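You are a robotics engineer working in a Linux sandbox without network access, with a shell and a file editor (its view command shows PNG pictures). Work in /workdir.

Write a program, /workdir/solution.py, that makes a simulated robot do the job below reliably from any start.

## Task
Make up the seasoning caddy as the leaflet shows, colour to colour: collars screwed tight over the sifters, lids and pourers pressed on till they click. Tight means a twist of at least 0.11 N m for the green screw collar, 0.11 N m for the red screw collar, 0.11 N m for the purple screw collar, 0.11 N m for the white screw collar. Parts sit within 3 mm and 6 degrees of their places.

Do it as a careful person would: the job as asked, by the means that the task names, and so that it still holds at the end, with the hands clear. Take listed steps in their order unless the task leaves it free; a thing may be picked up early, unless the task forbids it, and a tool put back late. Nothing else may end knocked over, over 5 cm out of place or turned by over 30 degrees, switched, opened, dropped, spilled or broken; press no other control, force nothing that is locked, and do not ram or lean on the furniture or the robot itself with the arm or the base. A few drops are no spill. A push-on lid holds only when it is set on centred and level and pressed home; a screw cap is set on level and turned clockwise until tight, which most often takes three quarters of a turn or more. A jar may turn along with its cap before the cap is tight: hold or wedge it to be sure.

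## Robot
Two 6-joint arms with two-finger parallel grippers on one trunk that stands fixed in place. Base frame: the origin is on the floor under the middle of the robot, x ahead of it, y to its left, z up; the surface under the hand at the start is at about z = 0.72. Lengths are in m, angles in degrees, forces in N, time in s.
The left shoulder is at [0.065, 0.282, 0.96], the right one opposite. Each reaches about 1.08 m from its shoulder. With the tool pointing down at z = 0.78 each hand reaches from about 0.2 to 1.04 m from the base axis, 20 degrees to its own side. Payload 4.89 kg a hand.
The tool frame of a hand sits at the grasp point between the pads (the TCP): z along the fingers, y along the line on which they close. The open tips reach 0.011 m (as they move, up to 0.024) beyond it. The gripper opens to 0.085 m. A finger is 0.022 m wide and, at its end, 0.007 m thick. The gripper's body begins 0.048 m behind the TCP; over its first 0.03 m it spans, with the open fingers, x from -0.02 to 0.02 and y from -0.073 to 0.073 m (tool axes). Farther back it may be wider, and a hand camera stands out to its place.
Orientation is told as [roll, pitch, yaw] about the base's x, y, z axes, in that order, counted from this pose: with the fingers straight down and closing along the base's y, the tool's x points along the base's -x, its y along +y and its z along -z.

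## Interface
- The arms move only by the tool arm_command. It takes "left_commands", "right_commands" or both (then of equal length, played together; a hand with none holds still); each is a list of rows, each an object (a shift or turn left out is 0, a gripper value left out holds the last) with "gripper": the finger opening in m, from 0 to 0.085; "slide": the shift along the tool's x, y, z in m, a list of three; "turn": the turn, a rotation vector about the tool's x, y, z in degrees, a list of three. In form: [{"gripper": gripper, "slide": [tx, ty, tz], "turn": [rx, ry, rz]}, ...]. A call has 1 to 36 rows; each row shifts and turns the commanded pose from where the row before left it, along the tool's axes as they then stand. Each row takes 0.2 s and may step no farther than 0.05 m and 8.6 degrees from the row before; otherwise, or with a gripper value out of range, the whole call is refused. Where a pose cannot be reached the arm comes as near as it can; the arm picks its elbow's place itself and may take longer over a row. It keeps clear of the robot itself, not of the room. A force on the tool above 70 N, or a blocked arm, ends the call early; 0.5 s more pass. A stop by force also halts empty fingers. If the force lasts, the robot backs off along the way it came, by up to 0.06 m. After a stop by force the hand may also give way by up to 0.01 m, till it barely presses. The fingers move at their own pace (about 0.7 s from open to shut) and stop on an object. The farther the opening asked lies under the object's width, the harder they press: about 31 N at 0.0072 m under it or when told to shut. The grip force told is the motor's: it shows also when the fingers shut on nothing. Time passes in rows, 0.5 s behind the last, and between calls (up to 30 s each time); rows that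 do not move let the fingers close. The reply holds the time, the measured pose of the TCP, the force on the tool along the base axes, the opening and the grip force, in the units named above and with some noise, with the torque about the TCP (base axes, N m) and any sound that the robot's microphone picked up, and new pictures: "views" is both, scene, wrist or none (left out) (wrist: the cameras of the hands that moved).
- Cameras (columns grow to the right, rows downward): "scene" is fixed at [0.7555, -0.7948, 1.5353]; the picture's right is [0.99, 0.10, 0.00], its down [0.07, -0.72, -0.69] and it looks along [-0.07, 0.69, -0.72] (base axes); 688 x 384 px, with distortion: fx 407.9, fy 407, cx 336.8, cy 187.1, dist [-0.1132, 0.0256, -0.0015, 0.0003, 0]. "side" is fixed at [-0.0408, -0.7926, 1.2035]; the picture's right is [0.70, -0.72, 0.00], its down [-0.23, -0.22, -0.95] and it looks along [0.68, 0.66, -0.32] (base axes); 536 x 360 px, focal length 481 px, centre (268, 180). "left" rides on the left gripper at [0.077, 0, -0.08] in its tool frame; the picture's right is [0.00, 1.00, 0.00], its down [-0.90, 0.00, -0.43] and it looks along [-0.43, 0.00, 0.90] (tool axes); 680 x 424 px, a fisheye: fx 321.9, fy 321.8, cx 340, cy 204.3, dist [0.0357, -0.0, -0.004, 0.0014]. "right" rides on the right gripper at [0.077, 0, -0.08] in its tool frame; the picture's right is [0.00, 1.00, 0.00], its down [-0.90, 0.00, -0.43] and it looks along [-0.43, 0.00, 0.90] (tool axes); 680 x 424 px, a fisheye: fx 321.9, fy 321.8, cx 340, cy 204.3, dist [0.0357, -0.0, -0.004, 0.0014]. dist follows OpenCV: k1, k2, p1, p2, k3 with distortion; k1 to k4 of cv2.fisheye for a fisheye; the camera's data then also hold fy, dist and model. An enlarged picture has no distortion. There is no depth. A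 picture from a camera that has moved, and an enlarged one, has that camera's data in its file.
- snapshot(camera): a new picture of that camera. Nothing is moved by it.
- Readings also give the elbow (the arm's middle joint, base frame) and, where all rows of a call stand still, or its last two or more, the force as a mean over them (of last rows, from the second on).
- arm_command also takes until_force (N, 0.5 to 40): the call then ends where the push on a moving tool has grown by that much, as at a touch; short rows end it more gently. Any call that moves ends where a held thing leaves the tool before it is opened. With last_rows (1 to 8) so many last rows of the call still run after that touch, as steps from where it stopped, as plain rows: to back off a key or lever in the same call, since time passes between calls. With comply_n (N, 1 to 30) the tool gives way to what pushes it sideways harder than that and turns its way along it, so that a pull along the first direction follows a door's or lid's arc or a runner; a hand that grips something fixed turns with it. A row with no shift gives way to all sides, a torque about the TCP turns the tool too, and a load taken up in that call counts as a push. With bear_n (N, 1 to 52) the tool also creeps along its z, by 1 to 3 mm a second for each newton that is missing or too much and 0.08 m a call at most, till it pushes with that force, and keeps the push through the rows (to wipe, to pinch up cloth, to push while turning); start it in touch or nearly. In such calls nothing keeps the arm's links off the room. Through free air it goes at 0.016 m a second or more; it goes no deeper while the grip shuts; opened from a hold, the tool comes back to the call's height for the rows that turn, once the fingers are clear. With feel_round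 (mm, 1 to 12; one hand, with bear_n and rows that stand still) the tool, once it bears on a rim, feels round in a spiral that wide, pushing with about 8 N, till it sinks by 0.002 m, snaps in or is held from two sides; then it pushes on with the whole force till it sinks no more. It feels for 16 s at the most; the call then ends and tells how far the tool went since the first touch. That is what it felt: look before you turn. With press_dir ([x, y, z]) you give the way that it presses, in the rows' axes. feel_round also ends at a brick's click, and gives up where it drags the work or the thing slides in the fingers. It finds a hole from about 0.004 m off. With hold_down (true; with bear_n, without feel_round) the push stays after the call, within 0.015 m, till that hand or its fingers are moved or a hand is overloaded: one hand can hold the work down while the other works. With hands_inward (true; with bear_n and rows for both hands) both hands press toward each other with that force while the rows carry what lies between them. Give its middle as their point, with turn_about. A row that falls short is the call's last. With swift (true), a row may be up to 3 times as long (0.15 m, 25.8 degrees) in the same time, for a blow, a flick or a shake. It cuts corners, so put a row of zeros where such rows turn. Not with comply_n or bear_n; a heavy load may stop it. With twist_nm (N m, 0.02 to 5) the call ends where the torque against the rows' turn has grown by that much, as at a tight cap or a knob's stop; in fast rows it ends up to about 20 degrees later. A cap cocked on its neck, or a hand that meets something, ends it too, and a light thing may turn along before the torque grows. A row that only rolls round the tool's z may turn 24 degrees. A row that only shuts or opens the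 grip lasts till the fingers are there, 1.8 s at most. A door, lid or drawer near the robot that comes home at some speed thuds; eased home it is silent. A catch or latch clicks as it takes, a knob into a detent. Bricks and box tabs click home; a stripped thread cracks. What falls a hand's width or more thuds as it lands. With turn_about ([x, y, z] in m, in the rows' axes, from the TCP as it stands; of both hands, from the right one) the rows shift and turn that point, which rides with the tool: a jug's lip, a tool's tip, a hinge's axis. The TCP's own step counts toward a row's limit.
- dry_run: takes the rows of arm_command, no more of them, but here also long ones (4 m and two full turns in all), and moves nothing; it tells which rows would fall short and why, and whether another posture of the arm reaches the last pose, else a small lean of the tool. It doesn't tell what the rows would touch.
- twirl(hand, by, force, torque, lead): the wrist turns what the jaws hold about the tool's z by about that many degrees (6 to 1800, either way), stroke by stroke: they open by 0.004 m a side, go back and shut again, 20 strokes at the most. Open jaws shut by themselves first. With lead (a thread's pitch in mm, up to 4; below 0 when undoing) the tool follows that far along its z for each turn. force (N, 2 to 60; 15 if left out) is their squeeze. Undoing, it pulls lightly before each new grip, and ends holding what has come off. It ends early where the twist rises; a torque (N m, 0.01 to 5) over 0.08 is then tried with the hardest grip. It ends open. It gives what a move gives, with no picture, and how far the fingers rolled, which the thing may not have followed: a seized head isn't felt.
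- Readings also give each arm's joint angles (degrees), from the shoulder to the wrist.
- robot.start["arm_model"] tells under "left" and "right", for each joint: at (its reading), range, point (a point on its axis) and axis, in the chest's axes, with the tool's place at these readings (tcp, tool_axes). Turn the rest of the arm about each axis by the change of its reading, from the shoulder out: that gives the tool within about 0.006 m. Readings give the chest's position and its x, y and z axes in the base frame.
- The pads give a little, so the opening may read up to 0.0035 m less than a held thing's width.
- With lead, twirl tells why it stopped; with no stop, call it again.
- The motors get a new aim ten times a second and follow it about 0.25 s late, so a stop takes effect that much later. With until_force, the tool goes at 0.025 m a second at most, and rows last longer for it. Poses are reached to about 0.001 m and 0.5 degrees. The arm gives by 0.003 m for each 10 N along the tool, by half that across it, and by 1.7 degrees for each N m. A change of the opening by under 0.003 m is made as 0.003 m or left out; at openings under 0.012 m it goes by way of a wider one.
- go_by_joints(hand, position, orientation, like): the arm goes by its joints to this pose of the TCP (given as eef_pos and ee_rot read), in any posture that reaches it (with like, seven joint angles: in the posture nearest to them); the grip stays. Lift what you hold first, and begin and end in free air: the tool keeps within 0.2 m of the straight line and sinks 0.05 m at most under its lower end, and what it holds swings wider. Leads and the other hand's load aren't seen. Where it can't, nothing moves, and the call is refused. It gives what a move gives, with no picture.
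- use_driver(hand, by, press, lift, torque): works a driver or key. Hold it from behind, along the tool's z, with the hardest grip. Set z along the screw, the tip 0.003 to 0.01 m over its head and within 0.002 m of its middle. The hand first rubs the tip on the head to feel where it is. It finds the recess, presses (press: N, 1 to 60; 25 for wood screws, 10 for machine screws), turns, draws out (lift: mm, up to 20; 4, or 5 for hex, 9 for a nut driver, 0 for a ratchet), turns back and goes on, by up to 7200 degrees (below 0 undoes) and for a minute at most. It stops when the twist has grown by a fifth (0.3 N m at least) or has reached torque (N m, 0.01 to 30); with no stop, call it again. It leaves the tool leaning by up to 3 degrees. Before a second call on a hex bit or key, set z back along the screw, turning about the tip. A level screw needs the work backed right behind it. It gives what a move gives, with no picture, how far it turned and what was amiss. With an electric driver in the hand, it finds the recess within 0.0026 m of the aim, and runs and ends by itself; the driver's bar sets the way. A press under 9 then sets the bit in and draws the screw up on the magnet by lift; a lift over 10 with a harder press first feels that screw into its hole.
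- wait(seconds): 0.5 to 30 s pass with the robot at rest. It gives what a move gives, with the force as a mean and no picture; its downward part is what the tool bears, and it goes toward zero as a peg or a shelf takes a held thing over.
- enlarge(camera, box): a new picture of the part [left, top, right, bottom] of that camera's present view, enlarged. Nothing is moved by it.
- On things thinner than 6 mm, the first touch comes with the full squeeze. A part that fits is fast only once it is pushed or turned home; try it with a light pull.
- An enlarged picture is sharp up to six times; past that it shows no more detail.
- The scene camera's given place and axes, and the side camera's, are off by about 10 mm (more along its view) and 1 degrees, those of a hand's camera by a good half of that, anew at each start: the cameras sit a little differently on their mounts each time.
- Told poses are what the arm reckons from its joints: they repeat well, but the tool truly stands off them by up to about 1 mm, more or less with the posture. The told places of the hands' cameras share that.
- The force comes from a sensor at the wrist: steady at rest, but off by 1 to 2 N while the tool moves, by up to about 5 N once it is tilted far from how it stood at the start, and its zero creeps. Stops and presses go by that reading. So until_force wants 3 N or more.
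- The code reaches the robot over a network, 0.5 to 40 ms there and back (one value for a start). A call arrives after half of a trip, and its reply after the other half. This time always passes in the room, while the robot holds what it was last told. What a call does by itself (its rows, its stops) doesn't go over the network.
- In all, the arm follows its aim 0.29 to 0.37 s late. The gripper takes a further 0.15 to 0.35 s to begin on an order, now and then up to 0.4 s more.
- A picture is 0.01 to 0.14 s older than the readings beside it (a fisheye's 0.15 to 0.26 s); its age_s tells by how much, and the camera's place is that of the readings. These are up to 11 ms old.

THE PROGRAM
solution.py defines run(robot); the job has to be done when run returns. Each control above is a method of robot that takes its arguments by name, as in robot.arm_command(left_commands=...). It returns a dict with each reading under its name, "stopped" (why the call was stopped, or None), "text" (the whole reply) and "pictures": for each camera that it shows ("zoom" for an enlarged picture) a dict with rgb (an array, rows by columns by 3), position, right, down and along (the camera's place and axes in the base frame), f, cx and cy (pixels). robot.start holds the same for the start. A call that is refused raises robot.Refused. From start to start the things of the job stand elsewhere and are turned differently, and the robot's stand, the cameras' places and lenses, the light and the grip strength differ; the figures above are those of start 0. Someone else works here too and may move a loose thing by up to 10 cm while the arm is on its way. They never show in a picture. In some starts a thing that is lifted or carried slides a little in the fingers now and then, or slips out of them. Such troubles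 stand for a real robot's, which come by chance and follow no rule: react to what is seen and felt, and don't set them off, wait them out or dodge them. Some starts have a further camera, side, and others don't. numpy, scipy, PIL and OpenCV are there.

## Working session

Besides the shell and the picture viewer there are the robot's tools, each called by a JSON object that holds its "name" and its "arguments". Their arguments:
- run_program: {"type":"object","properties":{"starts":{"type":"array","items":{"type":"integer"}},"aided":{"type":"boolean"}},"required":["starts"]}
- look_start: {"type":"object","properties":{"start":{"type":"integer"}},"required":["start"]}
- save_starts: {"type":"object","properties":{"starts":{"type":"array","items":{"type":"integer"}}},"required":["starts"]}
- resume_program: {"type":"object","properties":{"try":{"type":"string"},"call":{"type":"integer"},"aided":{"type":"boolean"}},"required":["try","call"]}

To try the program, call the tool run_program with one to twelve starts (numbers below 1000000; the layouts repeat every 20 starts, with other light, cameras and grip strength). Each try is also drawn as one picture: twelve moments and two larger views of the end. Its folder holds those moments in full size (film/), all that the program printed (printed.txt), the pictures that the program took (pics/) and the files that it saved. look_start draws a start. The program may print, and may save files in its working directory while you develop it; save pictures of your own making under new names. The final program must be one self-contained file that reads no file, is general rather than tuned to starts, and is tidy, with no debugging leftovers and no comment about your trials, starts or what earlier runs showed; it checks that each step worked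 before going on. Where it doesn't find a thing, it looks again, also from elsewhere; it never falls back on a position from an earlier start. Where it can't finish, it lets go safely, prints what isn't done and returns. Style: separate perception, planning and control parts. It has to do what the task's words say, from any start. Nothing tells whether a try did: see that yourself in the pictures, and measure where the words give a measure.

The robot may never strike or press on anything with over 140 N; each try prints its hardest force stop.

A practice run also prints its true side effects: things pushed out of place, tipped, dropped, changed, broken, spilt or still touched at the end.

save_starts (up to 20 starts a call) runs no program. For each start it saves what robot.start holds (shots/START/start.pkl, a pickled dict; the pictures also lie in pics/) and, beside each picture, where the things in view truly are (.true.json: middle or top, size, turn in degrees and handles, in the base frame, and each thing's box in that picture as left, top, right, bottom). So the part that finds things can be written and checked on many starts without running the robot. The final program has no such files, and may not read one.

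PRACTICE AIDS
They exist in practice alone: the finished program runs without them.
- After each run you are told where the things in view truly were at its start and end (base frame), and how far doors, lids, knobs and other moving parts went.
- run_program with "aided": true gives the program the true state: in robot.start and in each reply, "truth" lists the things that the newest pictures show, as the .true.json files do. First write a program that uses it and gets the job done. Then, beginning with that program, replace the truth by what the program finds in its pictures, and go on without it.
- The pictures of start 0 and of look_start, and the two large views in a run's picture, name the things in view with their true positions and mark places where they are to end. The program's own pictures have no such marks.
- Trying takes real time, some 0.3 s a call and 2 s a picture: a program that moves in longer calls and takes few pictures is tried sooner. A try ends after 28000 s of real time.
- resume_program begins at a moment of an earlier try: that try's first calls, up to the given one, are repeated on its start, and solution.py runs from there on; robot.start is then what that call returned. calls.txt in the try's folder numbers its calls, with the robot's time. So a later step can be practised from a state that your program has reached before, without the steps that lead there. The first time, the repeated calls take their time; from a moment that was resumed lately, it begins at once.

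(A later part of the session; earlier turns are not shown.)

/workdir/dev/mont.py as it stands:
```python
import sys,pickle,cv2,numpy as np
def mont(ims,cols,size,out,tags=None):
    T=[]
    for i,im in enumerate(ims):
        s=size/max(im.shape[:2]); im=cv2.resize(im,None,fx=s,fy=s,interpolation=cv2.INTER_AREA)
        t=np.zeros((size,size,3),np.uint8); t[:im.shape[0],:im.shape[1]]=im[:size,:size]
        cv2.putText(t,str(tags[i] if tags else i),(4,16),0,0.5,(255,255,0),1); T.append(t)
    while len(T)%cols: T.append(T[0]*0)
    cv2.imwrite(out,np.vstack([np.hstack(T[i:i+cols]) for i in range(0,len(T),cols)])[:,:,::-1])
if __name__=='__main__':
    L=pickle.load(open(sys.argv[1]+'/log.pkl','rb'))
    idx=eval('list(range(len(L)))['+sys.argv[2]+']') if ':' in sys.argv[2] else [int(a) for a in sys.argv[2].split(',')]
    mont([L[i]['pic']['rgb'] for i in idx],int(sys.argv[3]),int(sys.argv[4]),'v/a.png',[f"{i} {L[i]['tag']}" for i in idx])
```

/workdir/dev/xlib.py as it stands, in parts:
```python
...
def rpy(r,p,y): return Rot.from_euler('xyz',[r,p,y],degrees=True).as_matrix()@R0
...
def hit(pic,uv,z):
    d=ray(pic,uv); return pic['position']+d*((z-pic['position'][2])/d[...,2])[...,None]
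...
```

{"name": "run_program", "arguments": {"starts": [0,1,2,3,4,5,6,7,8,9], "aided": true}}

```text
start 0: the program ran to its end; ended at 44 s after 41 calls; force stops 0; side effects: none; picture: runs/005_start0/film.png
truly, at the start (base frame, m): oak caddy middle [0.615, -0.1, 0.739], turned -90.0 degrees; oregano jar middle [0.474, -0.22, 0.763], turned 74.0 degrees; steel sifter middle [0.673, 0.199, 0.725], turned -31.0 degrees; chilli jar middle [0.753, -0.336, 0.763], turned -19.0 degrees; steel sifter middle [0.442, -0.01, 0.725], turned -55.0 degrees; garlic jar middle [0.773, -0.208, 0.763], turned -98.0 degrees; steel sifter middle [0.853, 0.234, 0.725], turned 13.0 degrees; parmesan jar middle [0.769, -0.082, 0.763], turned -13.0 degrees; steel sifter middle [0.7, 0.275, 0.725], turned -127.0 degrees; oil cruet middle [0.651, -0.412, 0.783], turned 179.0 degrees; vinegar cruet middle [0.879, -0.443, 0.783], turned -153.0 degrees; green screw collar middle [0.686, 0.127, 0.731], turned 156.0 degrees; green shaker lid middle [0.481, 0.203, 0.725], turned -156.0 degrees; red screw collar middle [0.512, 0.094, 0.731], turned 78.0 degrees; red shaker lid middle [0.863, 0.153, 0.725], turned 10.0 degrees; purple screw collar middle [0.597, 0.083, 0.731], turned 55.0 degrees
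truly, at the end (base frame, m): oak caddy middle [0.615, -0.1, 0.739], turned -90.0 degrees; oregano jar middle [0.474, -0.22, 0.763], turned 74.0 degrees; steel sifter middle [0.673, 0.199, 0.725], turned -31.0 degrees; chilli jar middle [0.753, -0.336, 0.763], turned -19.0 degrees; steel sifter middle [0.442, -0.01, 0.725], turned -55.0 degrees; garlic jar middle [0.773, -0.208, 0.763], turned -98.0 degrees; steel sifter middle [0.853, 0.234, 0.725], turned 13.0 degrees; parmesan jar middle [0.769, -0.082, 0.763], turned -13.0 degrees; steel sifter middle [0.7, 0.275, 0.725], turned -127.0 degrees; oil cruet middle [0.651, -0.412, 0.783], turned 179.0 degrees; vinegar cruet middle [0.879, -0.443, 0.783], turned -153.0 degrees; green screw collar middle [0.686, 0.127, 0.731], turned 156.0 degrees; green shaker lid middle [0.481, 0.203, 0.725], turned -156.0 degrees; red screw collar middle [0.512, 0.094, 0.731], turned 78.0 degrees; red shaker lid middle [0.863, 0.153, 0.725], turned 10.0 degrees; purple screw collar middle [0.597, 0.083, 0.731], turned 55.0 degrees

start 1: the program ran to its end; ended at 44 s after 41 calls; force stops 0; side effects: none; picture: runs/005_start1/film.png
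truly, at the start (base frame, m): oak caddy middle [0.665, -0.1, 0.739], turned -90.0 degrees; oregano jar middle [0.509, -0.171, 0.763], turned -132.0 degrees; steel sifter middle [0.729, 0.093, 0.725], turned -150.0 degrees; chilli jar middle [0.631, -0.427, 0.763], turned 154.0 degrees; steel sifter middle [0.791, 0.102, 0.725], turned -91.0 degrees; garlic jar middle [0.742, -0.393, 0.763], turned 24.0 degrees; steel sifter middle [0.4, 0.161, 0.725], turned 86.0 degrees; parmesan jar middle [0.487, -0.046, 0.763], turned 34.0 degrees; steel sifter middle [0.803, 0.039, 0.725], turned 78.0 degrees; oil cruet middle [0.438, -0.296, 0.783], turned -63.0 degrees; vinegar cruet middle [0.818, -0.302, 0.783], turned -52.0 degrees; green screw collar middle [0.737, 0.219, 0.731], turned 100.0 degrees; green shaker lid middle [0.639, 0.196, 0.725], turned -162.0 degrees; red screw collar middle [0.544, 0.112, 0.731], turned -89.0 degrees; red shaker lid middle [0.474, 0.042, 0.725], turned -47.0 degrees; purple screw collar middle [0.826, -0.158, 0.731], turned 92.0 degrees
truly, at the end (base frame, m): oak caddy middle [0.665, -0.1, 0.739], turned -90.0 degrees; oregano jar middle [0.509, -0.171, 0.763], turned -132.0 degrees; steel sifter middle [0.729, 0.093, 0.725], turned -150.0 degrees; chilli jar middle [0.631, -0.427, 0.763], turned 154.0 degrees; steel sifter middle [0.791, 0.102, 0.725], turned -91.0 degrees; garlic jar middle [0.742, -0.393, 0.763], turned 24.0 degrees; steel sifter middle [0.4, 0.161, 0.725], turned 86.0 degrees; parmesan jar middle [0.487, -0.046, 0.763], turned 34.0 degrees; steel sifter middle [0.803, 0.039, 0.725], turned 78.0 degrees; oil cruet middle [0.438, -0.296, 0.783], turned -63.0 degrees; vinegar cruet middle [0.818, -0.302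, 0.783], turned -52.0 degrees; green screw collar middle [0.737, 0.219, 0.731], turned 100.0 degrees; green shaker lid middle [0.639, 0.196, 0.725], turned -162.0 degrees; red screw collar middle [0.544, 0.112, 0.731], turned -89.0 degrees; red shaker lid middle [0.474, 0.042, 0.725], turned -47.0 degrees; purple screw collar middle [0.826, -0.158, 0.731], turned 92.0 degrees

start 2: the program ran to its end; ended at 44 s after 41 calls; force stops 0; side effects: none; picture: runs/005_start2/film.png
truly, at the start (base frame, m): oak caddy middle [0.615, -0.2, 0.739], turned -90.0 degrees; oregano jar middle [0.452, -0.121, 0.763], turned 14.0 degrees; steel sifter middle [0.76, -0.218, 0.725], turned 86.0 degrees; chilli jar middle [0.443, -0.213, 0.763], turned -85.0 degrees; steel sifter middle [0.761, -0.088, 0.725], turned 91.0 degrees; garlic jar middle [0.627, -0.436, 0.763], turned 13.0 degrees; steel sifter middle [0.362, 0.083, 0.725], turned -121.0 degrees; parmesan jar middle [0.456, -0.457, 0.763], turned -126.0 degrees; steel sifter middle [0.621, -0.023, 0.725], turned 99.0 degrees; oil cruet middle [0.722, -0.517, 0.783], turned 164.0 degrees; vinegar cruet middle [0.75, -0.399, 0.783], turned -72.0 degrees; green screw collar middle [0.85, 0.087, 0.731], turned -2.0 degrees; green shaker lid middle [0.763, 0.066, 0.725], turned 138.0 degrees; red screw collar middle [0.449, 0.034, 0.731], turned -100.0 degrees; red shaker lid middle [0.687, 0.14, 0.725], turned 125.0 degrees; purple screw collar middle [0.715, -0.019, 0.731], turned 56.0 degrees
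truly, at the end (base frame, m): oak caddy middle [0.615, -0.2, 0.739], turned -90.0 degrees; oregano jar middle [0.452, -0.121, 0.763], turned 14.0 degrees; steel sifter middle [0.76, -0.218, 0.725], turned 86.0 degrees; chilli jar middle [0.443, -0.213, 0.763], turned -85.0 degrees; steel sifter middle [0.761, -0.088, 0.725], turned 91.0 degrees; garlic jar middle [0.627, -0.436, 0.763], turned 13.0 degrees; steel sifter middle [0.362, 0.083, 0.725], turned -121.0 degrees; parmesan jar middle [0.456, -0.457, 0.763], turned -126.0 degrees; steel sifter middle [0.621, -0.023, 0.725], turned 99.0 degrees; oil cruet middle [0.722, -0.517, 0.783], turned 164.0 degrees; vinegar cruet middle [0.75, -0.399, 0.783], turned -72.0 degrees; green screw collar middle [0.85, 0.087, 0.731], turned -2.0 degrees; green shaker lid middle [0.763, 0.066, 0.725], turned 138.0 degrees; red screw collar middle [0.449, 0.034, 0.731], turned -100.0 degrees; red shaker lid middle [0.687, 0.14, 0.725], turned 125.0 degrees; purple screw collar middle [0.715, -0.019, 0.731], turned 56.0 degrees

start 3: the program ran to its end; ended at 43 s after 41 calls; force stops 0; side effects: none; picture: runs/005_start3/film.png
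truly, at the start (base frame, m): oak caddy middle [0.615, -0.1, 0.739], turned -90.0 degrees; oregano jar middle [0.391, -0.239, 0.763], turned -134.0 degrees; steel sifter middle [0.454, -0.115, 0.725], turned -76.0 degrees; chilli jar middle [0.658, -0.285, 0.763], turned 29.0 degrees; steel sifter middle [0.333, 0.099, 0.725], turned 69.0 degrees; garlic jar middle [0.519, -0.28, 0.763], turned -143.0 degrees; steel sifter middle [0.722, 0.18, 0.725], turned 97.0 degrees; parmesan jar middle [0.551, -0.431, 0.763], turned 78.0 degrees; steel sifter middle [0.81, 0.179, 0.725], turned 96.0 degrees; oil cruet middle [0.688, -0.431, 0.783], turned 134.0 degrees; vinegar cruet middle [0.738, -0.32, 0.783], turned -71.0 degrees; green screw collar middle [0.402, 0.211, 0.731], turned 35.0 degrees; green shaker lid middle [0.584, 0.16, 0.725], turned -155.0 degrees; red screw collar middle [0.502, 0.261, 0.731], turned 90.0 degrees; red shaker lid middle [0.744, 0.102, 0.725], turned 29.0 degrees; purple screw collar middle [0.775, 0.026, 0.731], turned 162.0 degrees
truly, at the end (base frame, m): oak caddy middle [0.615, -0.1, 0.739], turned -90.0 degrees; oregano jar middle [0.391, -0.239, 0.763], turned -134.0 degrees; steel sifter middle [0.454, -0.115, 0.725], turned -76.0 degrees; chilli jar middle [0.658, -0.285, 0.763], turned 29.0 degrees; steel sifter middle [0.333, 0.099, 0.725], turned 69.0 degrees; garlic jar middle [0.519, -0.28, 0.763], turned -143.0 degrees; steel sifter middle [0.722, 0.18, 0.725], turned 97.0 degrees; parmesan jar middle [0.551, -0.431, 0.763], turned 78.0 degrees; steel sifter middle [0.81, 0.179, 0.725], turned 96.0 degrees; oil cruet middle [0.688, -0.431, 0.783], turned 134.0 degrees; vinegar cruet middle [0.738, -0.32, 0.783],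 turned -71.0 degrees; green screw collar middle [0.402, 0.211, 0.731], turned 35.0 degrees; green shaker lid middle [0.584, 0.16, 0.725], turned -155.0 degrees; red screw collar middle [0.502, 0.261, 0.731], turned 90.0 degrees; red shaker lid middle [0.744, 0.102, 0.725], turned 29.0 degrees; purple screw collar middle [0.775, 0.026, 0.731], turned 162.0 degrees

start 4: the program ran to its end; ended at 45 s after 41 calls; force stops 0; side effects: none; picture: runs/005_start4/film.png
truly, at the start (base frame, m): oak caddy middle [0.516, -0.091, 0.739], turned -88.0 degrees; oregano jar middle [0.367, -0.385, 0.763], turned 124.0 degrees; steel sifter middle [0.244, 0.109, 0.725], turned 8.0 degrees; chilli jar middle [0.749, -0.368, 0.763], turned 72.0 degrees; steel sifter middle [0.566, 0.1, 0.725], turned 82.0 degrees; garlic jar middle [0.301, -0.279, 0.763], turned 86.0 degrees; steel sifter middle [0.352, 0.046, 0.725], turned 124.0 degrees; parmesan jar middle [0.504, -0.362, 0.763], turned -58.0 degrees; steel sifter middle [0.447, 0.1, 0.725], turned -10.0 degrees; oil cruet middle [0.601, -0.391, 0.783], turned -107.0 degrees; vinegar cruet middle [0.321, -0.158, 0.783], turned -138.0 degrees; green screw collar middle [0.349, 0.165, 0.731], turned -159.0 degrees; green shaker lid middle [0.636, 0.158, 0.725], turned 0.0 degrees; red screw collar middle [0.444, 0.195, 0.731], turned 82.0 degrees; red shaker lid middle [0.605, 0.233, 0.725], turned -44.0 degrees; purple screw collar middle [0.835, 0.186, 0.731], turned 48.0 degrees
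truly, at the end (base frame, m): oak caddy middle [0.516, -0.091, 0.739], turned -88.0 degrees; oregano jar middle [0.367, -0.385, 0.763], turned 124.0 degrees; steel sifter middle [0.244, 0.109, 0.725], turned 8.0 degrees; chilli jar middle [0.749, -0.368, 0.763], turned 72.0 degrees; steel sifter middle [0.566, 0.1, 0.725], turned 82.0 degrees; garlic jar middle [0.301, -0.279, 0.763], turned 86.0 degrees; steel sifter middle [0.352, 0.046, 0.725], turned 124.0 degrees; parmesan jar middle [0.504, -0.362, 0.763], turned -58.0 degrees; steel sifter middle [0.447, 0.1, 0.725], turned -10.0 degrees; oil cruet middle [0.601, -0.391, 0.783], turned -107.0 degrees; vinegar cruet middle [0.321, -0.158, 0.783], turned -138.0 degrees; green screw collar middle [0.349, 0.165, 0.731], turned -159.0 degrees; green shaker lid middle [0.636, 0.158, 0.725], turned 0.0 degrees; red screw collar middle [0.444, 0.195, 0.731], turned 82.0 degrees; red shaker lid middle [0.605, 0.233, 0.725], turned -44.0 degrees; purple screw collar middle [0.835, 0.186, 0.731], turned 48.0 degrees

start 5: the program ran to its end; ended at 45 s after 41 calls; force stops 0; side effects: none; picture: runs/005_start5/film.png
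truly, at the start (base frame, m): oak caddy middle [0.679, -0.126, 0.739], turned -85.0 degrees; oregano jar middle [0.483, -0.177, 0.763], turned 13.0 degrees; steel sifter middle [0.746, 0.102, 0.725], turned 55.0 degrees; chilli jar middle [0.513, -0.331, 0.763], turned -80.0 degrees; steel sifter middle [0.612, 0.254, 0.725], turned -139.0 degrees; garlic jar middle [0.825, -0.166, 0.763], turned -102.0 degrees; steel sifter middle [0.929, 0.207, 0.725], turned -110.0 degrees; parmesan jar middle [0.527, -0.09, 0.763], turned 60.0 degrees; steel sifter middle [0.86, 0.216, 0.725], turned 108.0 degrees; oil cruet middle [0.632, -0.347, 0.783], turned 51.0 degrees; vinegar cruet middle [0.81, -0.351, 0.783], turned -156.0 degrees; green screw collar middle [0.779, 0.236, 0.731], turned -51.0 degrees; green shaker lid middle [0.676, 0.293, 0.725], turned 90.0 degrees; red screw collar middle [0.515, 0.133, 0.731], turned -69.0 degrees; red shaker lid middle [0.678, 0.082, 0.725], turned -76.0 degrees; purple screw collar middle [0.822, 0.028, 0.731], turned 2.0 degrees
truly, at the end (base frame, m): oak caddy middle [0.679, -0.126, 0.739], turned -85.0 degrees; oregano jar middle [0.483, -0.177, 0.763], turned 13.0 degrees; steel sifter middle [0.746, 0.102, 0.725], turned 55.0 degrees; chilli jar middle [0.513, -0.331, 0.763], turned -80.0 degrees; steel sifter middle [0.612, 0.254, 0.725], turned -139.0 degrees; garlic jar middle [0.825, -0.166, 0.763], turned -102.0 degrees; steel sifter middle [0.929, 0.207, 0.725], turned -110.0 degrees; parmesan jar middle [0.527, -0.09, 0.763], turned 60.0 degrees; steel sifter middle [0.86, 0.216, 0.725], turned 108.0 degrees; oil cruet middle [0.632, -0.347, 0.783], turned 51.0 degrees; vinegar cruet middle [0.81, -0.351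, 0.783], turned -156.0 degrees; green screw collar middle [0.779, 0.236, 0.731], turned -51.0 degrees; green shaker lid middle [0.676, 0.293, 0.725], turned 90.0 degrees; red screw collar middle [0.515, 0.133, 0.731], turned -69.0 degrees; red shaker lid middle [0.678, 0.082, 0.725], turned -76.0 degrees; purple screw collar middle [0.822, 0.028, 0.731], turned 2.0 degrees

start 6: the program ran to its end; ended at 47 s after 41 calls; force stops 0; side effects: none; picture: runs/005_start6/film.png
truly, at the start (base frame, m): oak caddy middle [0.612, -0.044, 0.739], turned -89.0 degrees; oregano jar middle [0.43, -0.236, 0.763], turned -88.0 degrees; steel sifter middle [0.682, 0.212, 0.725], turned -87.0 degrees; chilli jar middle [0.756, -0.172, 0.763], turned 98.0 degrees; steel sifter middle [0.934, 0.295, 0.725], turned -36.0 degrees; garlic jar middle [0.635, -0.269, 0.763], turned -25.0 degrees; steel sifter middle [0.616, 0.219, 0.725], turned 100.0 degrees; parmesan jar middle [0.441, -0.106, 0.763], turned -5.0 degrees; steel sifter middle [0.712, 0.273, 0.725], turned -70.0 degrees; oil cruet middle [0.506, -0.364, 0.783], turned -57.0 degrees; vinegar cruet middle [0.763, -0.365, 0.783], turned 173.0 degrees; green screw collar middle [0.383, 0.16, 0.731], turned 72.0 degrees; green shaker lid middle [0.494, 0.167, 0.725], turned 84.0 degrees; red screw collar middle [0.615, 0.138, 0.731], turned 103.0 degrees; red shaker lid middle [0.53, 0.264, 0.725], turned 145.0 degrees; purple screw collar middle [0.758, -0.051, 0.731], turned 33.0 degrees
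truly, at the end (base frame, m): oak caddy middle [0.612, -0.044, 0.739], turned -89.0 degrees; oregano jar middle [0.43, -0.236, 0.763], turned -88.0 degrees; steel sifter middle [0.682, 0.212, 0.725], turned -87.0 degrees; chilli jar middle [0.756, -0.172, 0.763], turned 98.0 degrees; steel sifter middle [0.934, 0.295, 0.725], turned -36.0 degrees; garlic jar middle [0.635, -0.269, 0.763], turned -25.0 degrees; steel sifter middle [0.616, 0.219, 0.725], turned 100.0 degrees; parmesan jar middle [0.441, -0.106, 0.763], turned -5.0 degrees; steel sifter middle [0.712, 0.273, 0.725], turned -70.0 degrees; oil cruet middle [0.506, -0.364, 0.783], turned -57.0 degrees; vinegar cruet middle [0.763, -0.365, 0.783], turned 173.0 degrees; green screw collar middle [0.383, 0.16, 0.731], turned 72.0 degrees; green shaker lid middle [0.494, 0.167, 0.725], turned 84.0 degrees; red screw collar middle [0.615, 0.138, 0.731], turned 103.0 degrees; red shaker lid middle [0.53, 0.264, 0.725], turned 145.0 degrees; purple screw collar middle [0.758, -0.051, 0.731], turned 33.0 degrees

start 7: the program ran to its end; ended at 46 s after 41 calls; force stops 0; side effects: none; picture: runs/005_start7/film.png
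truly, at the start (base frame, m): oak caddy middle [0.442, -0.205, 0.739], turned -21.0 degrees; oregano jar middle [0.657, -0.33, 0.763], turned 86.0 degrees; steel sifter middle [0.794, 0.093, 0.725], turned -178.0 degrees; chilli jar middle [0.454, -0.54, 0.763], turned 13.0 degrees; steel sifter middle [0.849, 0.117, 0.725], turned -178.0 degrees; garlic jar middle [0.395, -0.418, 0.763], turned 146.0 degrees; steel sifter middle [0.564, 0.047, 0.725], turned 52.0 degrees; parmesan jar middle [0.523, -0.45, 0.763], turned -102.0 degrees; steel sifter middle [0.656, 0.083, 0.725], turned -99.0 degrees; oil cruet middle [0.754, -0.505, 0.783], turned -22.0 degrees; vinegar cruet middle [0.711, -0.41, 0.783], turned -102.0 degrees; green screw collar middle [0.681, -0.085, 0.731], turned 161.0 degrees; green shaker lid middle [0.462, -0.009, 0.725], turned -18.0 degrees; red screw collar middle [0.506, 0.118, 0.731], turned -79.0 degrees; red shaker lid middle [0.397, 0.067, 0.725], turned 15.0 degrees; purple screw collar middle [0.378, -0.031, 0.731], turned 96.0 degrees
truly, at the end (base frame, m): oak caddy middle [0.442, -0.205, 0.739], turned -21.0 degrees; oregano jar middle [0.657, -0.33, 0.763], turned 86.0 degrees; steel sifter middle [0.794, 0.093, 0.725], turned -178.0 degrees; chilli jar middle [0.454, -0.54, 0.763], turned 13.0 degrees; steel sifter middle [0.849, 0.117, 0.725], turned -178.0 degrees; garlic jar middle [0.395, -0.418, 0.763], turned 146.0 degrees; steel sifter middle [0.564, 0.047, 0.725], turned 52.0 degrees; parmesan jar middle [0.523, -0.45, 0.763], turned -102.0 degrees; steel sifter middle [0.656, 0.083, 0.725], turned -99.0 degrees; oil cruet middle [0.754, -0.505, 0.783], turned -22.0 degrees; vinegar cruet middle [0.711, -0.41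, 0.783], turned -102.0 degrees; green screw collar middle [0.681, -0.085, 0.731], turned 161.0 degrees; green shaker lid middle [0.462, -0.009, 0.725], turned -18.0 degrees; red screw collar middle [0.506, 0.118, 0.731], turned -79.0 degrees; red shaker lid middle [0.397, 0.067, 0.725], turned 15.0 degrees; purple screw collar middle [0.378, -0.031, 0.731], turned 96.0 degrees

start 8: the program ran to its end; ended at 47 s after 41 calls; force stops 0; side effects: none; picture: runs/005_start8/film.png
truly, at the start (base frame, m): oak caddy middle [0.565, -0.05, 0.739], turned -90.0 degrees; oregano jar middle [0.397, -0.042, 0.763], turned -158.0 degrees; steel sifter middle [0.277, 0.071, 0.725], turned 159.0 degrees; chilli jar middle [0.718, -0.329, 0.763], turned -144.0 degrees; steel sifter middle [0.795, 0.232, 0.725], turned -105.0 degrees; garlic jar middle [0.384, -0.136, 0.763], turned -31.0 degrees; steel sifter middle [0.692, 0.283, 0.725], turned -148.0 degrees; parmesan jar middle [0.483, -0.301, 0.763], turned -98.0 degrees; steel sifter middle [0.576, 0.211, 0.725], turned 5.0 degrees; oil cruet middle [0.656, -0.247, 0.783], turned 34.0 degrees; vinegar cruet middle [0.561, -0.329, 0.783], turned 41.0 degrees; green screw collar middle [0.343, 0.296, 0.731], turned 54.0 degrees; green shaker lid middle [0.717, 0.067, 0.725], turned -53.0 degrees; red screw collar middle [0.594, 0.283, 0.731], turned -164.0 degrees; red shaker lid middle [0.404, 0.066, 0.725], turned 26.0 degrees; purple screw collar middle [0.727, 0.136, 0.731], turned 90.0 degrees
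truly, at the end (base frame, m): oak caddy middle [0.565, -0.05, 0.739], turned -90.0 degrees; oregano jar middle [0.397, -0.042, 0.763], turned -158.0 degrees; steel sifter middle [0.277, 0.071, 0.725], turned 159.0 degrees; chilli jar middle [0.718, -0.329, 0.763], turned -144.0 degrees; steel sifter middle [0.795, 0.232, 0.725], turned -105.0 degrees; garlic jar middle [0.384, -0.136, 0.763], turned -31.0 degrees; steel sifter middle [0.692, 0.283, 0.725], turned -148.0 degrees; parmesan jar middle [0.483, -0.301, 0.763], turned -98.0 degrees; steel sifter middle [0.576, 0.211, 0.725], turned 5.0 degrees; oil cruet middle [0.656, -0.247, 0.783], turned 34.0 degrees; vinegar cruet middle [0.561, -0.329, 0.783], turned 41.0 degrees; green screw collar middle [0.343, 0.296, 0.731], turned 54.0 degrees; green shaker lid middle [0.717, 0.067, 0.725], turned -53.0 degrees; red screw collar middle [0.594, 0.283, 0.731], turned -164.0 degrees; red shaker lid middle [0.404, 0.066, 0.725], turned 26.0 degrees; purple screw collar middle [0.727, 0.136, 0.731], turned 90.0 degrees

start 9: the program ran to its end; ended at 46 s after 41 calls; force stops 0; side effects: none; picture: runs/005_start9/film.png
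truly, at the start (base frame, m): oak caddy middle [0.526, -0.056, 0.739], turned -87.0 degrees; oregano jar middle [0.316, -0.047, 0.763], turned -4.0 degrees; steel sifter middle [0.558, 0.219, 0.725], turned -120.0 degrees; chilli jar middle [0.334, -0.37, 0.763], turned 70.0 degrees; steel sifter middle [0.778, 0.281, 0.725], turned -120.0 degrees; garlic jar middle [0.482, -0.322, 0.763], turned 173.0 degrees; steel sifter middle [0.481, 0.306, 0.725], turned -77.0 degrees; parmesan jar middle [0.538, -0.248, 0.763], turned -2.0 degrees; steel sifter middle [0.693, 0.247, 0.725], turned -170.0 degrees; oil cruet middle [0.556, -0.367, 0.783], turned 99.0 degrees; vinegar cruet middle [0.618, -0.264, 0.783], turned -123.0 degrees; green screw collar middle [0.437, 0.222, 0.731], turned 113.0 degrees; green shaker lid middle [0.33, 0.179, 0.725], turned 102.0 degrees; red screw collar middle [0.521, 0.141, 0.731], turned -135.0 degrees; red shaker lid middle [0.639, 0.152, 0.725], turned 158.0 degrees; purple screw collar middle [0.676, -0.007, 0.731], turned -156.0 degrees
truly, at the end (base frame, m): oak caddy middle [0.526, -0.056, 0.739], turned -87.0 degrees; oregano jar middle [0.316, -0.047, 0.763], turned -4.0 degrees; steel sifter middle [0.558, 0.219, 0.725], turned -120.0 degrees; chilli jar middle [0.334, -0.37, 0.763], turned 70.0 degrees; steel sifter middle [0.778, 0.281, 0.725], turned -120.0 degrees; garlic jar middle [0.482, -0.322, 0.763], turned 173.0 degrees; steel sifter middle [0.481, 0.306, 0.725], turned -77.0 degrees; parmesan jar middle [0.538, -0.248, 0.763], turned -2.0 degrees; steel sifter middle [0.693, 0.247, 0.725], turned -170.0 degrees; oil cruet middle [0.556, -0.367, 0.783], turned 99.0 degrees; vinegar cruet middle [0.618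, -0.264, 0.783], turned -123.0 degrees; green screw collar middle [0.437, 0.222, 0.731], turned 113.0 degrees; green shaker lid middle [0.33, 0.179, 0.725], turned 102.0 degrees; red screw collar middle [0.521, 0.141, 0.731], turned -135.0 degrees; red shaker lid middle [0.639, 0.152, 0.725], turned 158.0 degrees; purple screw collar middle [0.676, -0.007, 0.731], turned -156.0 degrees
```

```bash
cd /workdir; python3 dev/mont.py runs/005_start7 : 5 380
```

```text
(no output)
```

View /workdir/v/a.png

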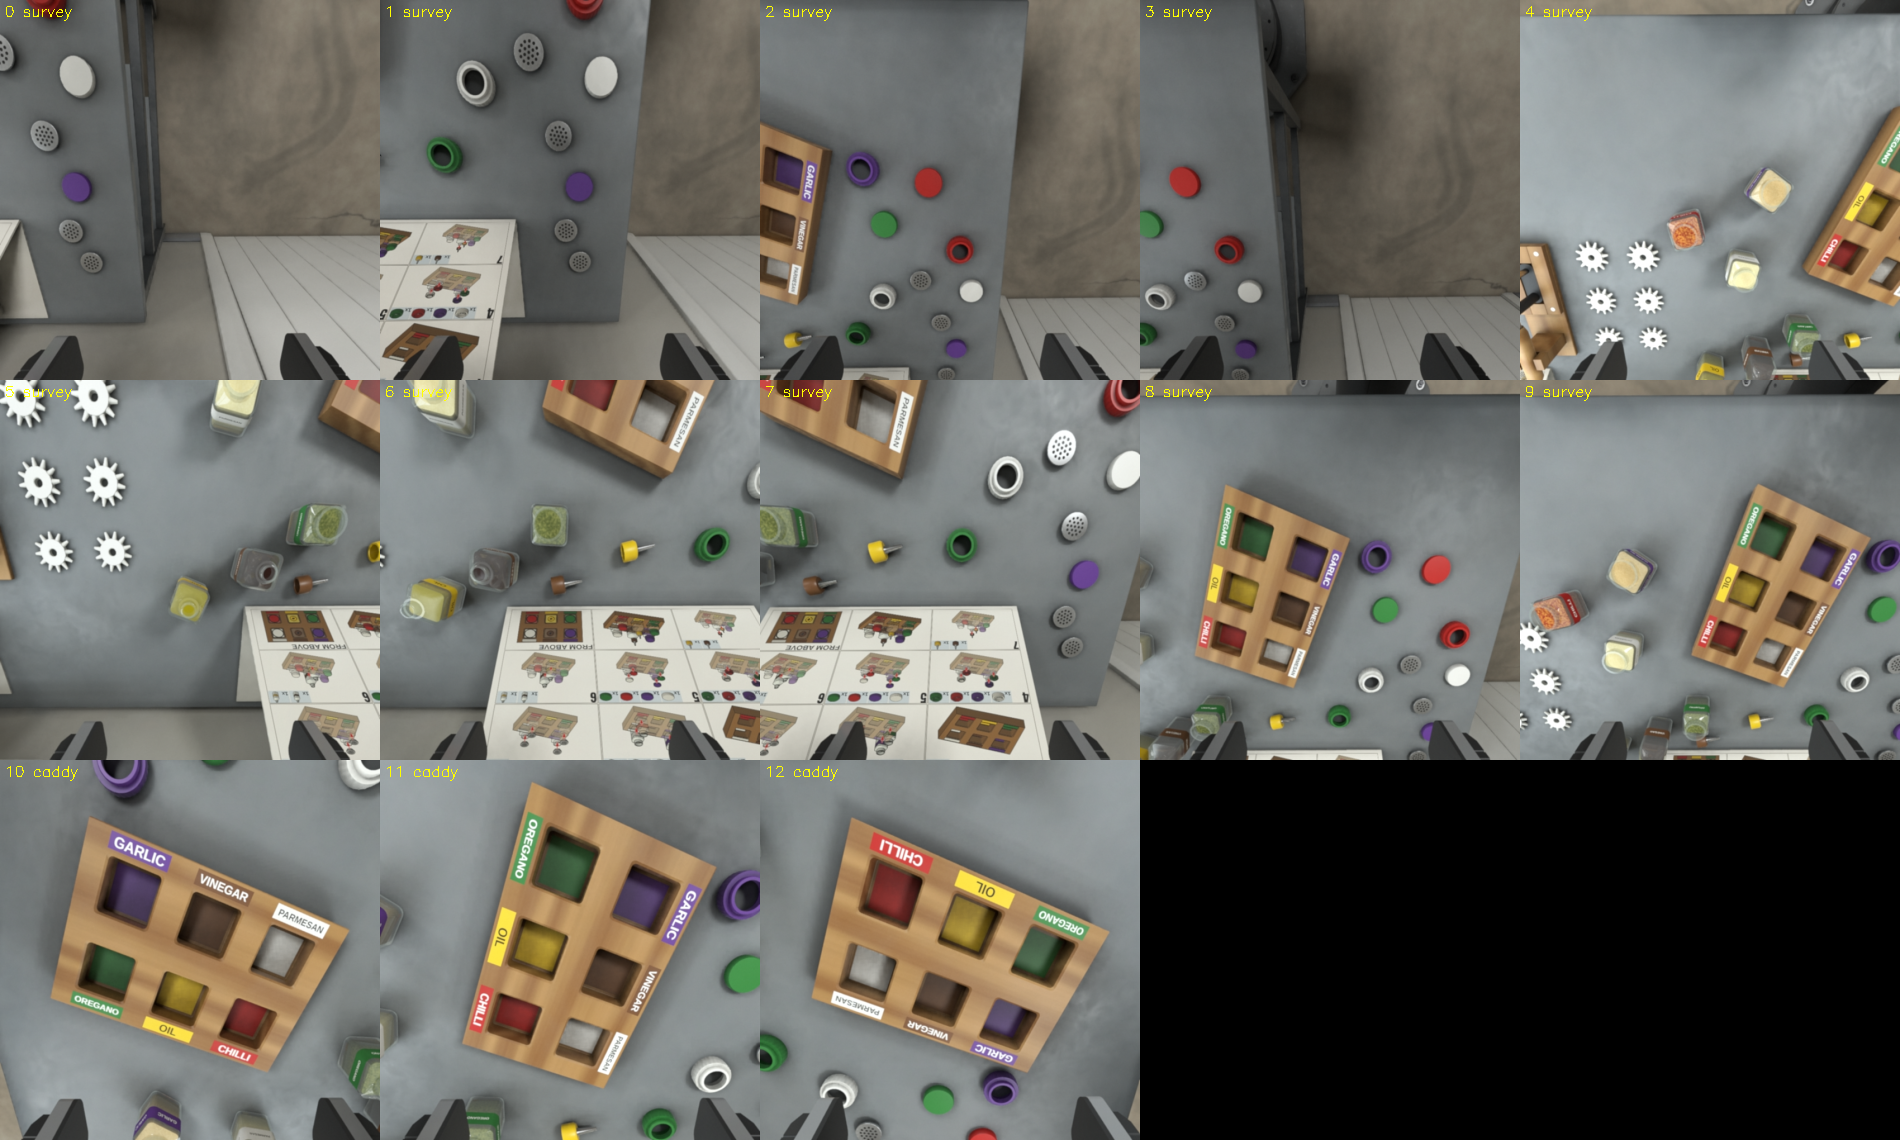

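```bash
cd /workdir
cat > dev/core.py <<'E'
import numpy as np, cv2
from scipy.spatial.transform import Rotation
def unit(v): return v/np.linalg.norm(v,axis=-1,keepdims=True)
def rz(a): return Rotation.from_rotvec([0,0,a]).as_matrix()
class View:
    def __init__(s,pic,hand,p,R):
        s.hand=hand; s.rgb=pic['rgb']; s.tp,s.tR=p,R
        s.K=(pic['f'],pic['cx'],pic['cy']); s.p0=np.array(pic['position']); s.A0=np.array([pic['right'],pic['down'],pic['along']]).T
        s.p,s.A=s.p0,s.A0
        s.smooth=cv2.GaussianBlur(s.rgb.astype(np.float32),(0,0),1.0)
    def corrected(s,c):
        import copy; v=copy.copy(s); v.p=s.p0+s.tR@c[:3]; v.A=s.tR@Rotation.from_rotvec(c[3:6]).as_matrix()@s.tR.T@s.A0; return v
    def project(s,P):
        q=(P-s.p)@s.A; return s.K[0]*q[...,:2]/np.maximum(q[...,2:],1e-3)+s.K[1:]
    def sample(s,uv,img=None):
        uv=uv.astype(np.float32); return cv2.remap(s.smooth if img is None else img,uv[...,0],uv[...,1],cv2.INTER_LINEAR,borderMode=cv2.BORDER_REPLICATE)
def find_edges(v,P,T,reach):
    uv=v.project(P); t=unit(v.project(P+1e-4*T)-uv+1e-9); n=t[:,::-1]*[1,-1]
    o=np.arange(-reach-2,reach+3.)
    prof=sum(v.sample(uv[:,None]+o[:,None]*n[:,None]+k*t[:,None]) for k in(-2,0,2))/3
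    g=np.linalg.norm(prof[:,2:]-prof[:,:-2],axis=2); o=o[1:-1]
    pk=(g[:,1:-1]>=g[:,2:])&(g[:,1:-1]>=g[:,:-2])
    k=np.argmax(g[:,1:-1]*pk*np.exp(-0.5*(o[1:-1]/(0.7*reach))**2),1)+1; i=np.arange(len(k))
    a,b,c=g[i,k-1],g[i,k],g[i,k+1]
    d=o[k]+np.clip(0.5*(a-c)/np.minimum(a-2*b+c,-1e-6),-0.5,0.5)
    ins=((uv>3)&(uv<np.array(v.rgb.shape[1::-1])-4)).all(1)
    return uv+d[:,None]*n,n,ins*pk[i,k-1]*b**2/(b**2+64)
def align(x,scenes,reaches,sigma):
    x=np.array(x,float); x0=x.copy(); sigma=np.array(sigma,float)
    for reach in reaches:
        S=scenes(x); F=[find_edges(v,P,T,reach) for v,P,T,_ in S]
        q,n,w=[np.concatenate(a) for a in zip(*F)]; w=w*np.concatenate([s[3] for s in S])
        res=lambda x:((np.concatenate([v.project(P) for v,P,_,_ in scenes(x)])-q)*n).sum(1)
        r=res(x); J=np.stack([(res(x+1e-2*e)-r)/1e-2 for e in np.diag(sigma)],1); d=np.zeros(len(x))
        for _ in range(6):
            ww=w/(1+((r+J@d)/(0.3*reach))**2)
            d=np.linalg.solve(J.T@(ww[:,None]*J)+np.eye(len(x)),-J.T@(ww*r)-(x-x0)/sigma)
        x=x+d*sigma
    r=res(x)
    return x,r,w
def rect(cx,cy,z,hx,hy,step=0.003,cut=0.002):
    P,T=[],[]
    for a,b,sw in((hx,hy,0),(hy,hx,1)):
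        u=np.linspace(-1,1,step if step>=1 else int(2*a/step))*(a-cut)
        for sg in(-1,1):
            p=np.stack([u,u*0+sg*b],1); t=np.tile([1.,0],(len(u),1))
            if sw: p,t=p[:,::-1],t[:,::-1]
            P.append(np.c_[p+[cx,cy],u*0+z]); T.append(np.c_[t,u*0])
    return np.concatenate(P),np.concatenate(T)
def load(run):
    import pickle; from xlib import rpy
    L=pickle.load(open(run+'/log.pkl','rb'))
    return L,[View(e['pic'],e['hand'],np.array(e['state'][e['hand']+'_eef_pos']),rpy(*e['state'][e['hand']+'_ee_rot'])) for e in L]
E
cat > dev/m2.py <<'E'
from core import *
L,V=load('runs/004_start1')
for VV,c0 in((V[:8],np.r_[-0.001,-0.003,-0.003,np.radians([-0.746,-0.09,0])]),(V[8:16],np.r_[0.002,0.003,-0.002,np.radians([-0.146,0.09,0.25])])):
    def scenes(x):
        pitch,ly,lw,lh,W,H,lz=x[9:]
        M=[rect(i*pitch,j*ly,0.038+lz,lw/2,lh/2,12) for i in(-1,0,1) for j in(-1,1)]+[rect(0,0,0.038,W/2,H/2,40)]
        P,T=[np.concatenate(a) for a in zip(*M)]; R=rz(x[8]); P=P@R.T+[x[6],x[7],0.72]; T=T@R.T
        return [(v.corrected(x[:6]),P,T,np.ones(len(P))) for v in VV]
    x=np.r_[c0,0.665,-0.1,-np.pi/2,0.082,0.0787,0.056,0.014,0.262,0.178,0]
    for sig in ([1e-7]*7,[0.001]*4+[1e-7]*2+[0.001],[0.001]*7):
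        x,r,w=align(x,scenes,[8,6,4,3,2,2],[0.005]*3+[0.01]*3+[0.01,0.01,0.05]+sig)
        print(np.round(x[:3]*1000,2),np.round(np.degrees(x[3:6]),2),np.round(x[6:8]*1000,2),np.degrees(x[8]).round(2),np.round(x[9:]*1000,2),np.median(abs(r[w>0.3])))
E
python3 dev/m2.py
```

```text
[ 0.3  -3.93 -0.74] [-0.78 -0.33 -0.09] [ 666.85 -100.27] -89.72 [ 82.   78.7  56.   14.  262.  178.    0. ] 0.22593174125885124
[-0.75 -4.   -1.06] [-0.8  -0.17 -0.06] [ 666.85 -100.26] -89.75 [ 82.02  78.45  56.11  14.14 262.   178.     0.89] 0.17155580326694592
[-0.87 -4.   -1.91] [-0.8  -0.14 -0.06] [ 666.86 -100.27] -89.76 [ 82.21  78.63  56.23  14.17 262.77 178.16   0.94] 0.15991562685642047
[ 3.85  3.68 -3.65] [-0.15  0.01  0.43] [665.05 -99.81] -89.88 [ 82.   78.7  56.   14.  262.  178.    0. ] 0.2347856227621291
[ 3.25  3.55 -3.91] [-0.16  0.1   0.32] [665.03 -99.82] -89.78 [ 82.07  78.51  56.17  14.19 262.   178.     0.65] 0.17536340574203862
[ 3.24  3.58 -5.2 ] [-0.16  0.13  0.33] [665.02 -99.8 ] -89.79 [ 82.36  78.8   56.37  14.24 263.11 178.5    0.67] 0.1562557471558962
```

```bash
cd /workdir; cat > dev/m3.py <<'E'
from core import *
from mont import mont
L,V=load('runs/003_start1'); c=np.r_[np.array([-0.75,-4.0,-1.06])/1000,np.radians([-0.8,-0.17,-0.06])]
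V=[v.corrected(c) for v in V]
def circ(x,y,z,R,n=60):
    a=np.linspace(0,2*np.pi,n,endpoint=False); return np.c_[x+R*np.cos(a),y+R*np.sin(a),a*0+z],np.c_[-np.sin(a),np.cos(a),a*0]
ims={i:V[i].rgb.copy() for i in range(len(V))}
def draw(i,P,col=(0,255,255)):
    for u in V[i].project(P): cv2.circle(ims[i],tuple(np.round(u*16).astype(int)),20,col,-1,cv2.LINE_AA,4)
def fit(name,idx,x,y,z,R,near=False,sig=[.003]*2+[.002]*2,reaches=[14,10,6,4,3]):
    def sc(p):
        P,T=circ(*p); out=[]
        for i in idx:
            w=np.ones(len(P))
            if near: w=unit(P-np.r_[p[:3]])@unit((V[i].p-np.r_[p[:3]])*[1,1,0])>0.1
            out.append((V[i],P,T,w))
        return out
    p,r,w=align([x,y,0.72+z/1000,R/1000],sc,reaches,sig)
    print(name,np.round(p[:2]*1000,2),'z',round((p[2]-0.72)*1000,2),'R',round(p[3]*1000,2),np.median(abs(r[w>0.2])).round(2))
    for i in idx: draw(i,circ(*p)[0])
    return p
p=fit('sifter',[6,7],0.4,0.161,11,19,reaches=[30,20,10,6,4,3])
fit('sifter skirt',[7],p[0],p[1],0,15.5,True,[1e-7]*3+[.002])
p=fit('lid',[4,9],0.474,0.042,11,21,reaches=[30,20,10,6,4,3])
fit('lid foot',[9],p[0],p[1],0,21.5,True,[1e-7]*2+[.002]*2)
p=fit('collar hole',[5,8],0.5445,0.112,22,14.5,reaches=[20,10,6,4,3])
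fit('collar boss',[5,8],p[0],p[1],22,17.5,sig=[1e-7]*2+[.002]*2,reaches=[8,6,4,3])
fit('collar skirt',[5,8],p[0],p[1],16,23,sig=[1e-7]*2+[.002]*2,reaches=[8,6,4,3])
fit('collar foot',[8],p[0],p[1],0,23.3,True,[1e-7]*2+[.002]*2)
p=fit('jar in',[3,10],0.51,-0.171,86,16,reaches=[14,10,6,4,3])
fit('jar out',[3,10],p[0],p[1],86,19,sig=[1e-7]*2+[.002]*2,reaches=[8,6,4,3])
def rsq(x,y,z,h,yaw):
    P,T=rect(0,0,0.72+z/1000,h/1000,h/1000,10,0.006);R=rz(np.radians(yaw));return P@R.T+[x,y,0],T@R.T
def fsq(name,idx,x,y,z,h,yaw,near,sig):
    def sc(p):
        P,T=rsq(*p); N=np.cross(T,[0,0,1]); N*=np.sign(((P-[p[0],p[1],0])*N).sum(1))[:,None]
        return [(V[i],P,T,((V[i].p-P)*N).sum(1)>0 if near else np.ones(len(P))) for i in idx]
    p,r,w=align([x,y,z,h,yaw],sc,[16,10,6,4,3],sig); print(name,np.round(p,4),np.median(abs(r[w>0.2])).round(2))
    for i in idx: draw(i,rsq(*p)[0],(255,0,255))
fsq('jar content',[3,10],p[0],p[1],60,21.5,-132,False,[1e-7]*2+[3,1,2])
fsq('jar outline',[3],p[0],p[1],66,24,-132,False,[1e-7]*2+[3,1e-4,2])
fsq('label top',[10],p[0],p[1],52,24.2,-132,True,[1e-7]*2+[3,1e-4,2])
fsq('label bot',[10],p[0],p[1],32,24.2,-132,True,[1e-7]*2+[3,1e-4,2])
p=fit('cruet in',[2],0.439,-0.296,126,7.5,sig=[.003]*2+[1e-7,.002])
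fit('cruet mid',[2],p[0],p[1],126,10.5,sig=[1e-7]*3+[.002],reaches=[5,4,3])
fit('cruet out',[2],p[0],p[1],122,12.5,sig=[1e-7]*3+[.002],reaches=[5,4,3])
fsq('oil content',[2,11],p[0],p[1],76,21.5,-63,False,[1e-7]*2+[3,1,2])
fsq('oil outline',[2],p[0],p[1],90,24,-63,False,[1e-7]*2+[3,1e-4,2])
fsq('oil label top',[11],p[0],p[1],55,24.2,-63,True,[1e-7]*2+[3,1e-4,2])
draw(11,circ(p[0],p[1],0.846,11)[0])
k=[2,3,7,8,9,10,11,5]
mont([ims[i] for i in k],4,460,'v/a.png')
for i in (0,1):
    v=V[i]
    from xlib import hit
    pic=dict(position=v.p,right=v.A[:,0],down=v.A[:,1],along=v.A[:,2],f=v.K[0],cx=v.K[1],cy=v.K[2])
    pts=np.array([[[169,79],[79,208],[252,157],[175,265],[248,137],[157,264],[341,299],[331,311]],[[621,79],[778,98],[621,197],[752,212],[610,181],[768,198],[657,361],[683,362]]][i])-[450*i,0]
    P=hit(pic,pts*680/450,0.735)*1000
    print([np.linalg.norm(P[j]-P[j+1]).round(1) for j in(0,2,4,6)],[np.linalg.norm(P[j]+P[j+1]-P[0]-P[1]).round(1)/2 for j in(2,4,6)])
E
python3 dev/m3.py
```

```text
sifter [400.23 161.55] z 12.52 R 18.51 0.52
sifter skirt [400.23 161.55] z -0.0 R 15.19 1.48
lid [474.95  43.47] z 11.14 R 20.94 1.03
lid foot [474.95  43.47] z -0.35 R 21.22 0.91
collar hole [545.16 112.36] z 23.5 R 15.08 1.07
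collar boss [545.16 112.36] z 22.23 R 17.3 1.37
collar skirt [545.16 112.36] z 15.75 R 22.91 1.44
collar foot [545.16 112.36] z 0.32 R 23.07 0.2
jar in [ 510.39 -171.09] z 88.2 R 15.69 0.48
jar out [ 510.39 -171.09] z 86.63 R 18.84 0.7
jar content [   0.5104   -0.1711   60.615    21.7944 -132.1253] 1.1
jar outline [   0.5104   -0.1711   66.6879   24.     -132.1843] 0.88
label top [   0.5104   -0.1711   49.2256   24.2    -133.429 ] 0.74
label bot [   0.5104   -0.1711   32.5857   24.2    -133.9667] 2.8
cruet in [ 439.39 -296.72] z 126.0 R 7.45 0.13
cruet mid [ 439.39 -296.72] z 126.0 R 10.45 0.29
cruet out [ 439.39 -296.72] z 122.0 R 12.74 0.66
oil content [  0.4394  -0.2967  76.7695  21.9132 -62.4049] 0.82
oil outline [  0.4394  -0.2967  88.398   24.     -62.3556] 0.26
oil label top [  0.4394  -0.2967  54.2067  24.2    -60.3699] 0.43
[np.float64(27.9), np.float64(23.8), np.float64(28.0), np.float64(2.8)] [np.float64(20.0), np.float64(17.3), np.float64(48.15)]
[np.float64(28.1), np.float64(23.7), np.float64(28.6), np.float64(4.8)] [np.float64(20.35), np.float64(17.65), np.float64(48.75)]
```

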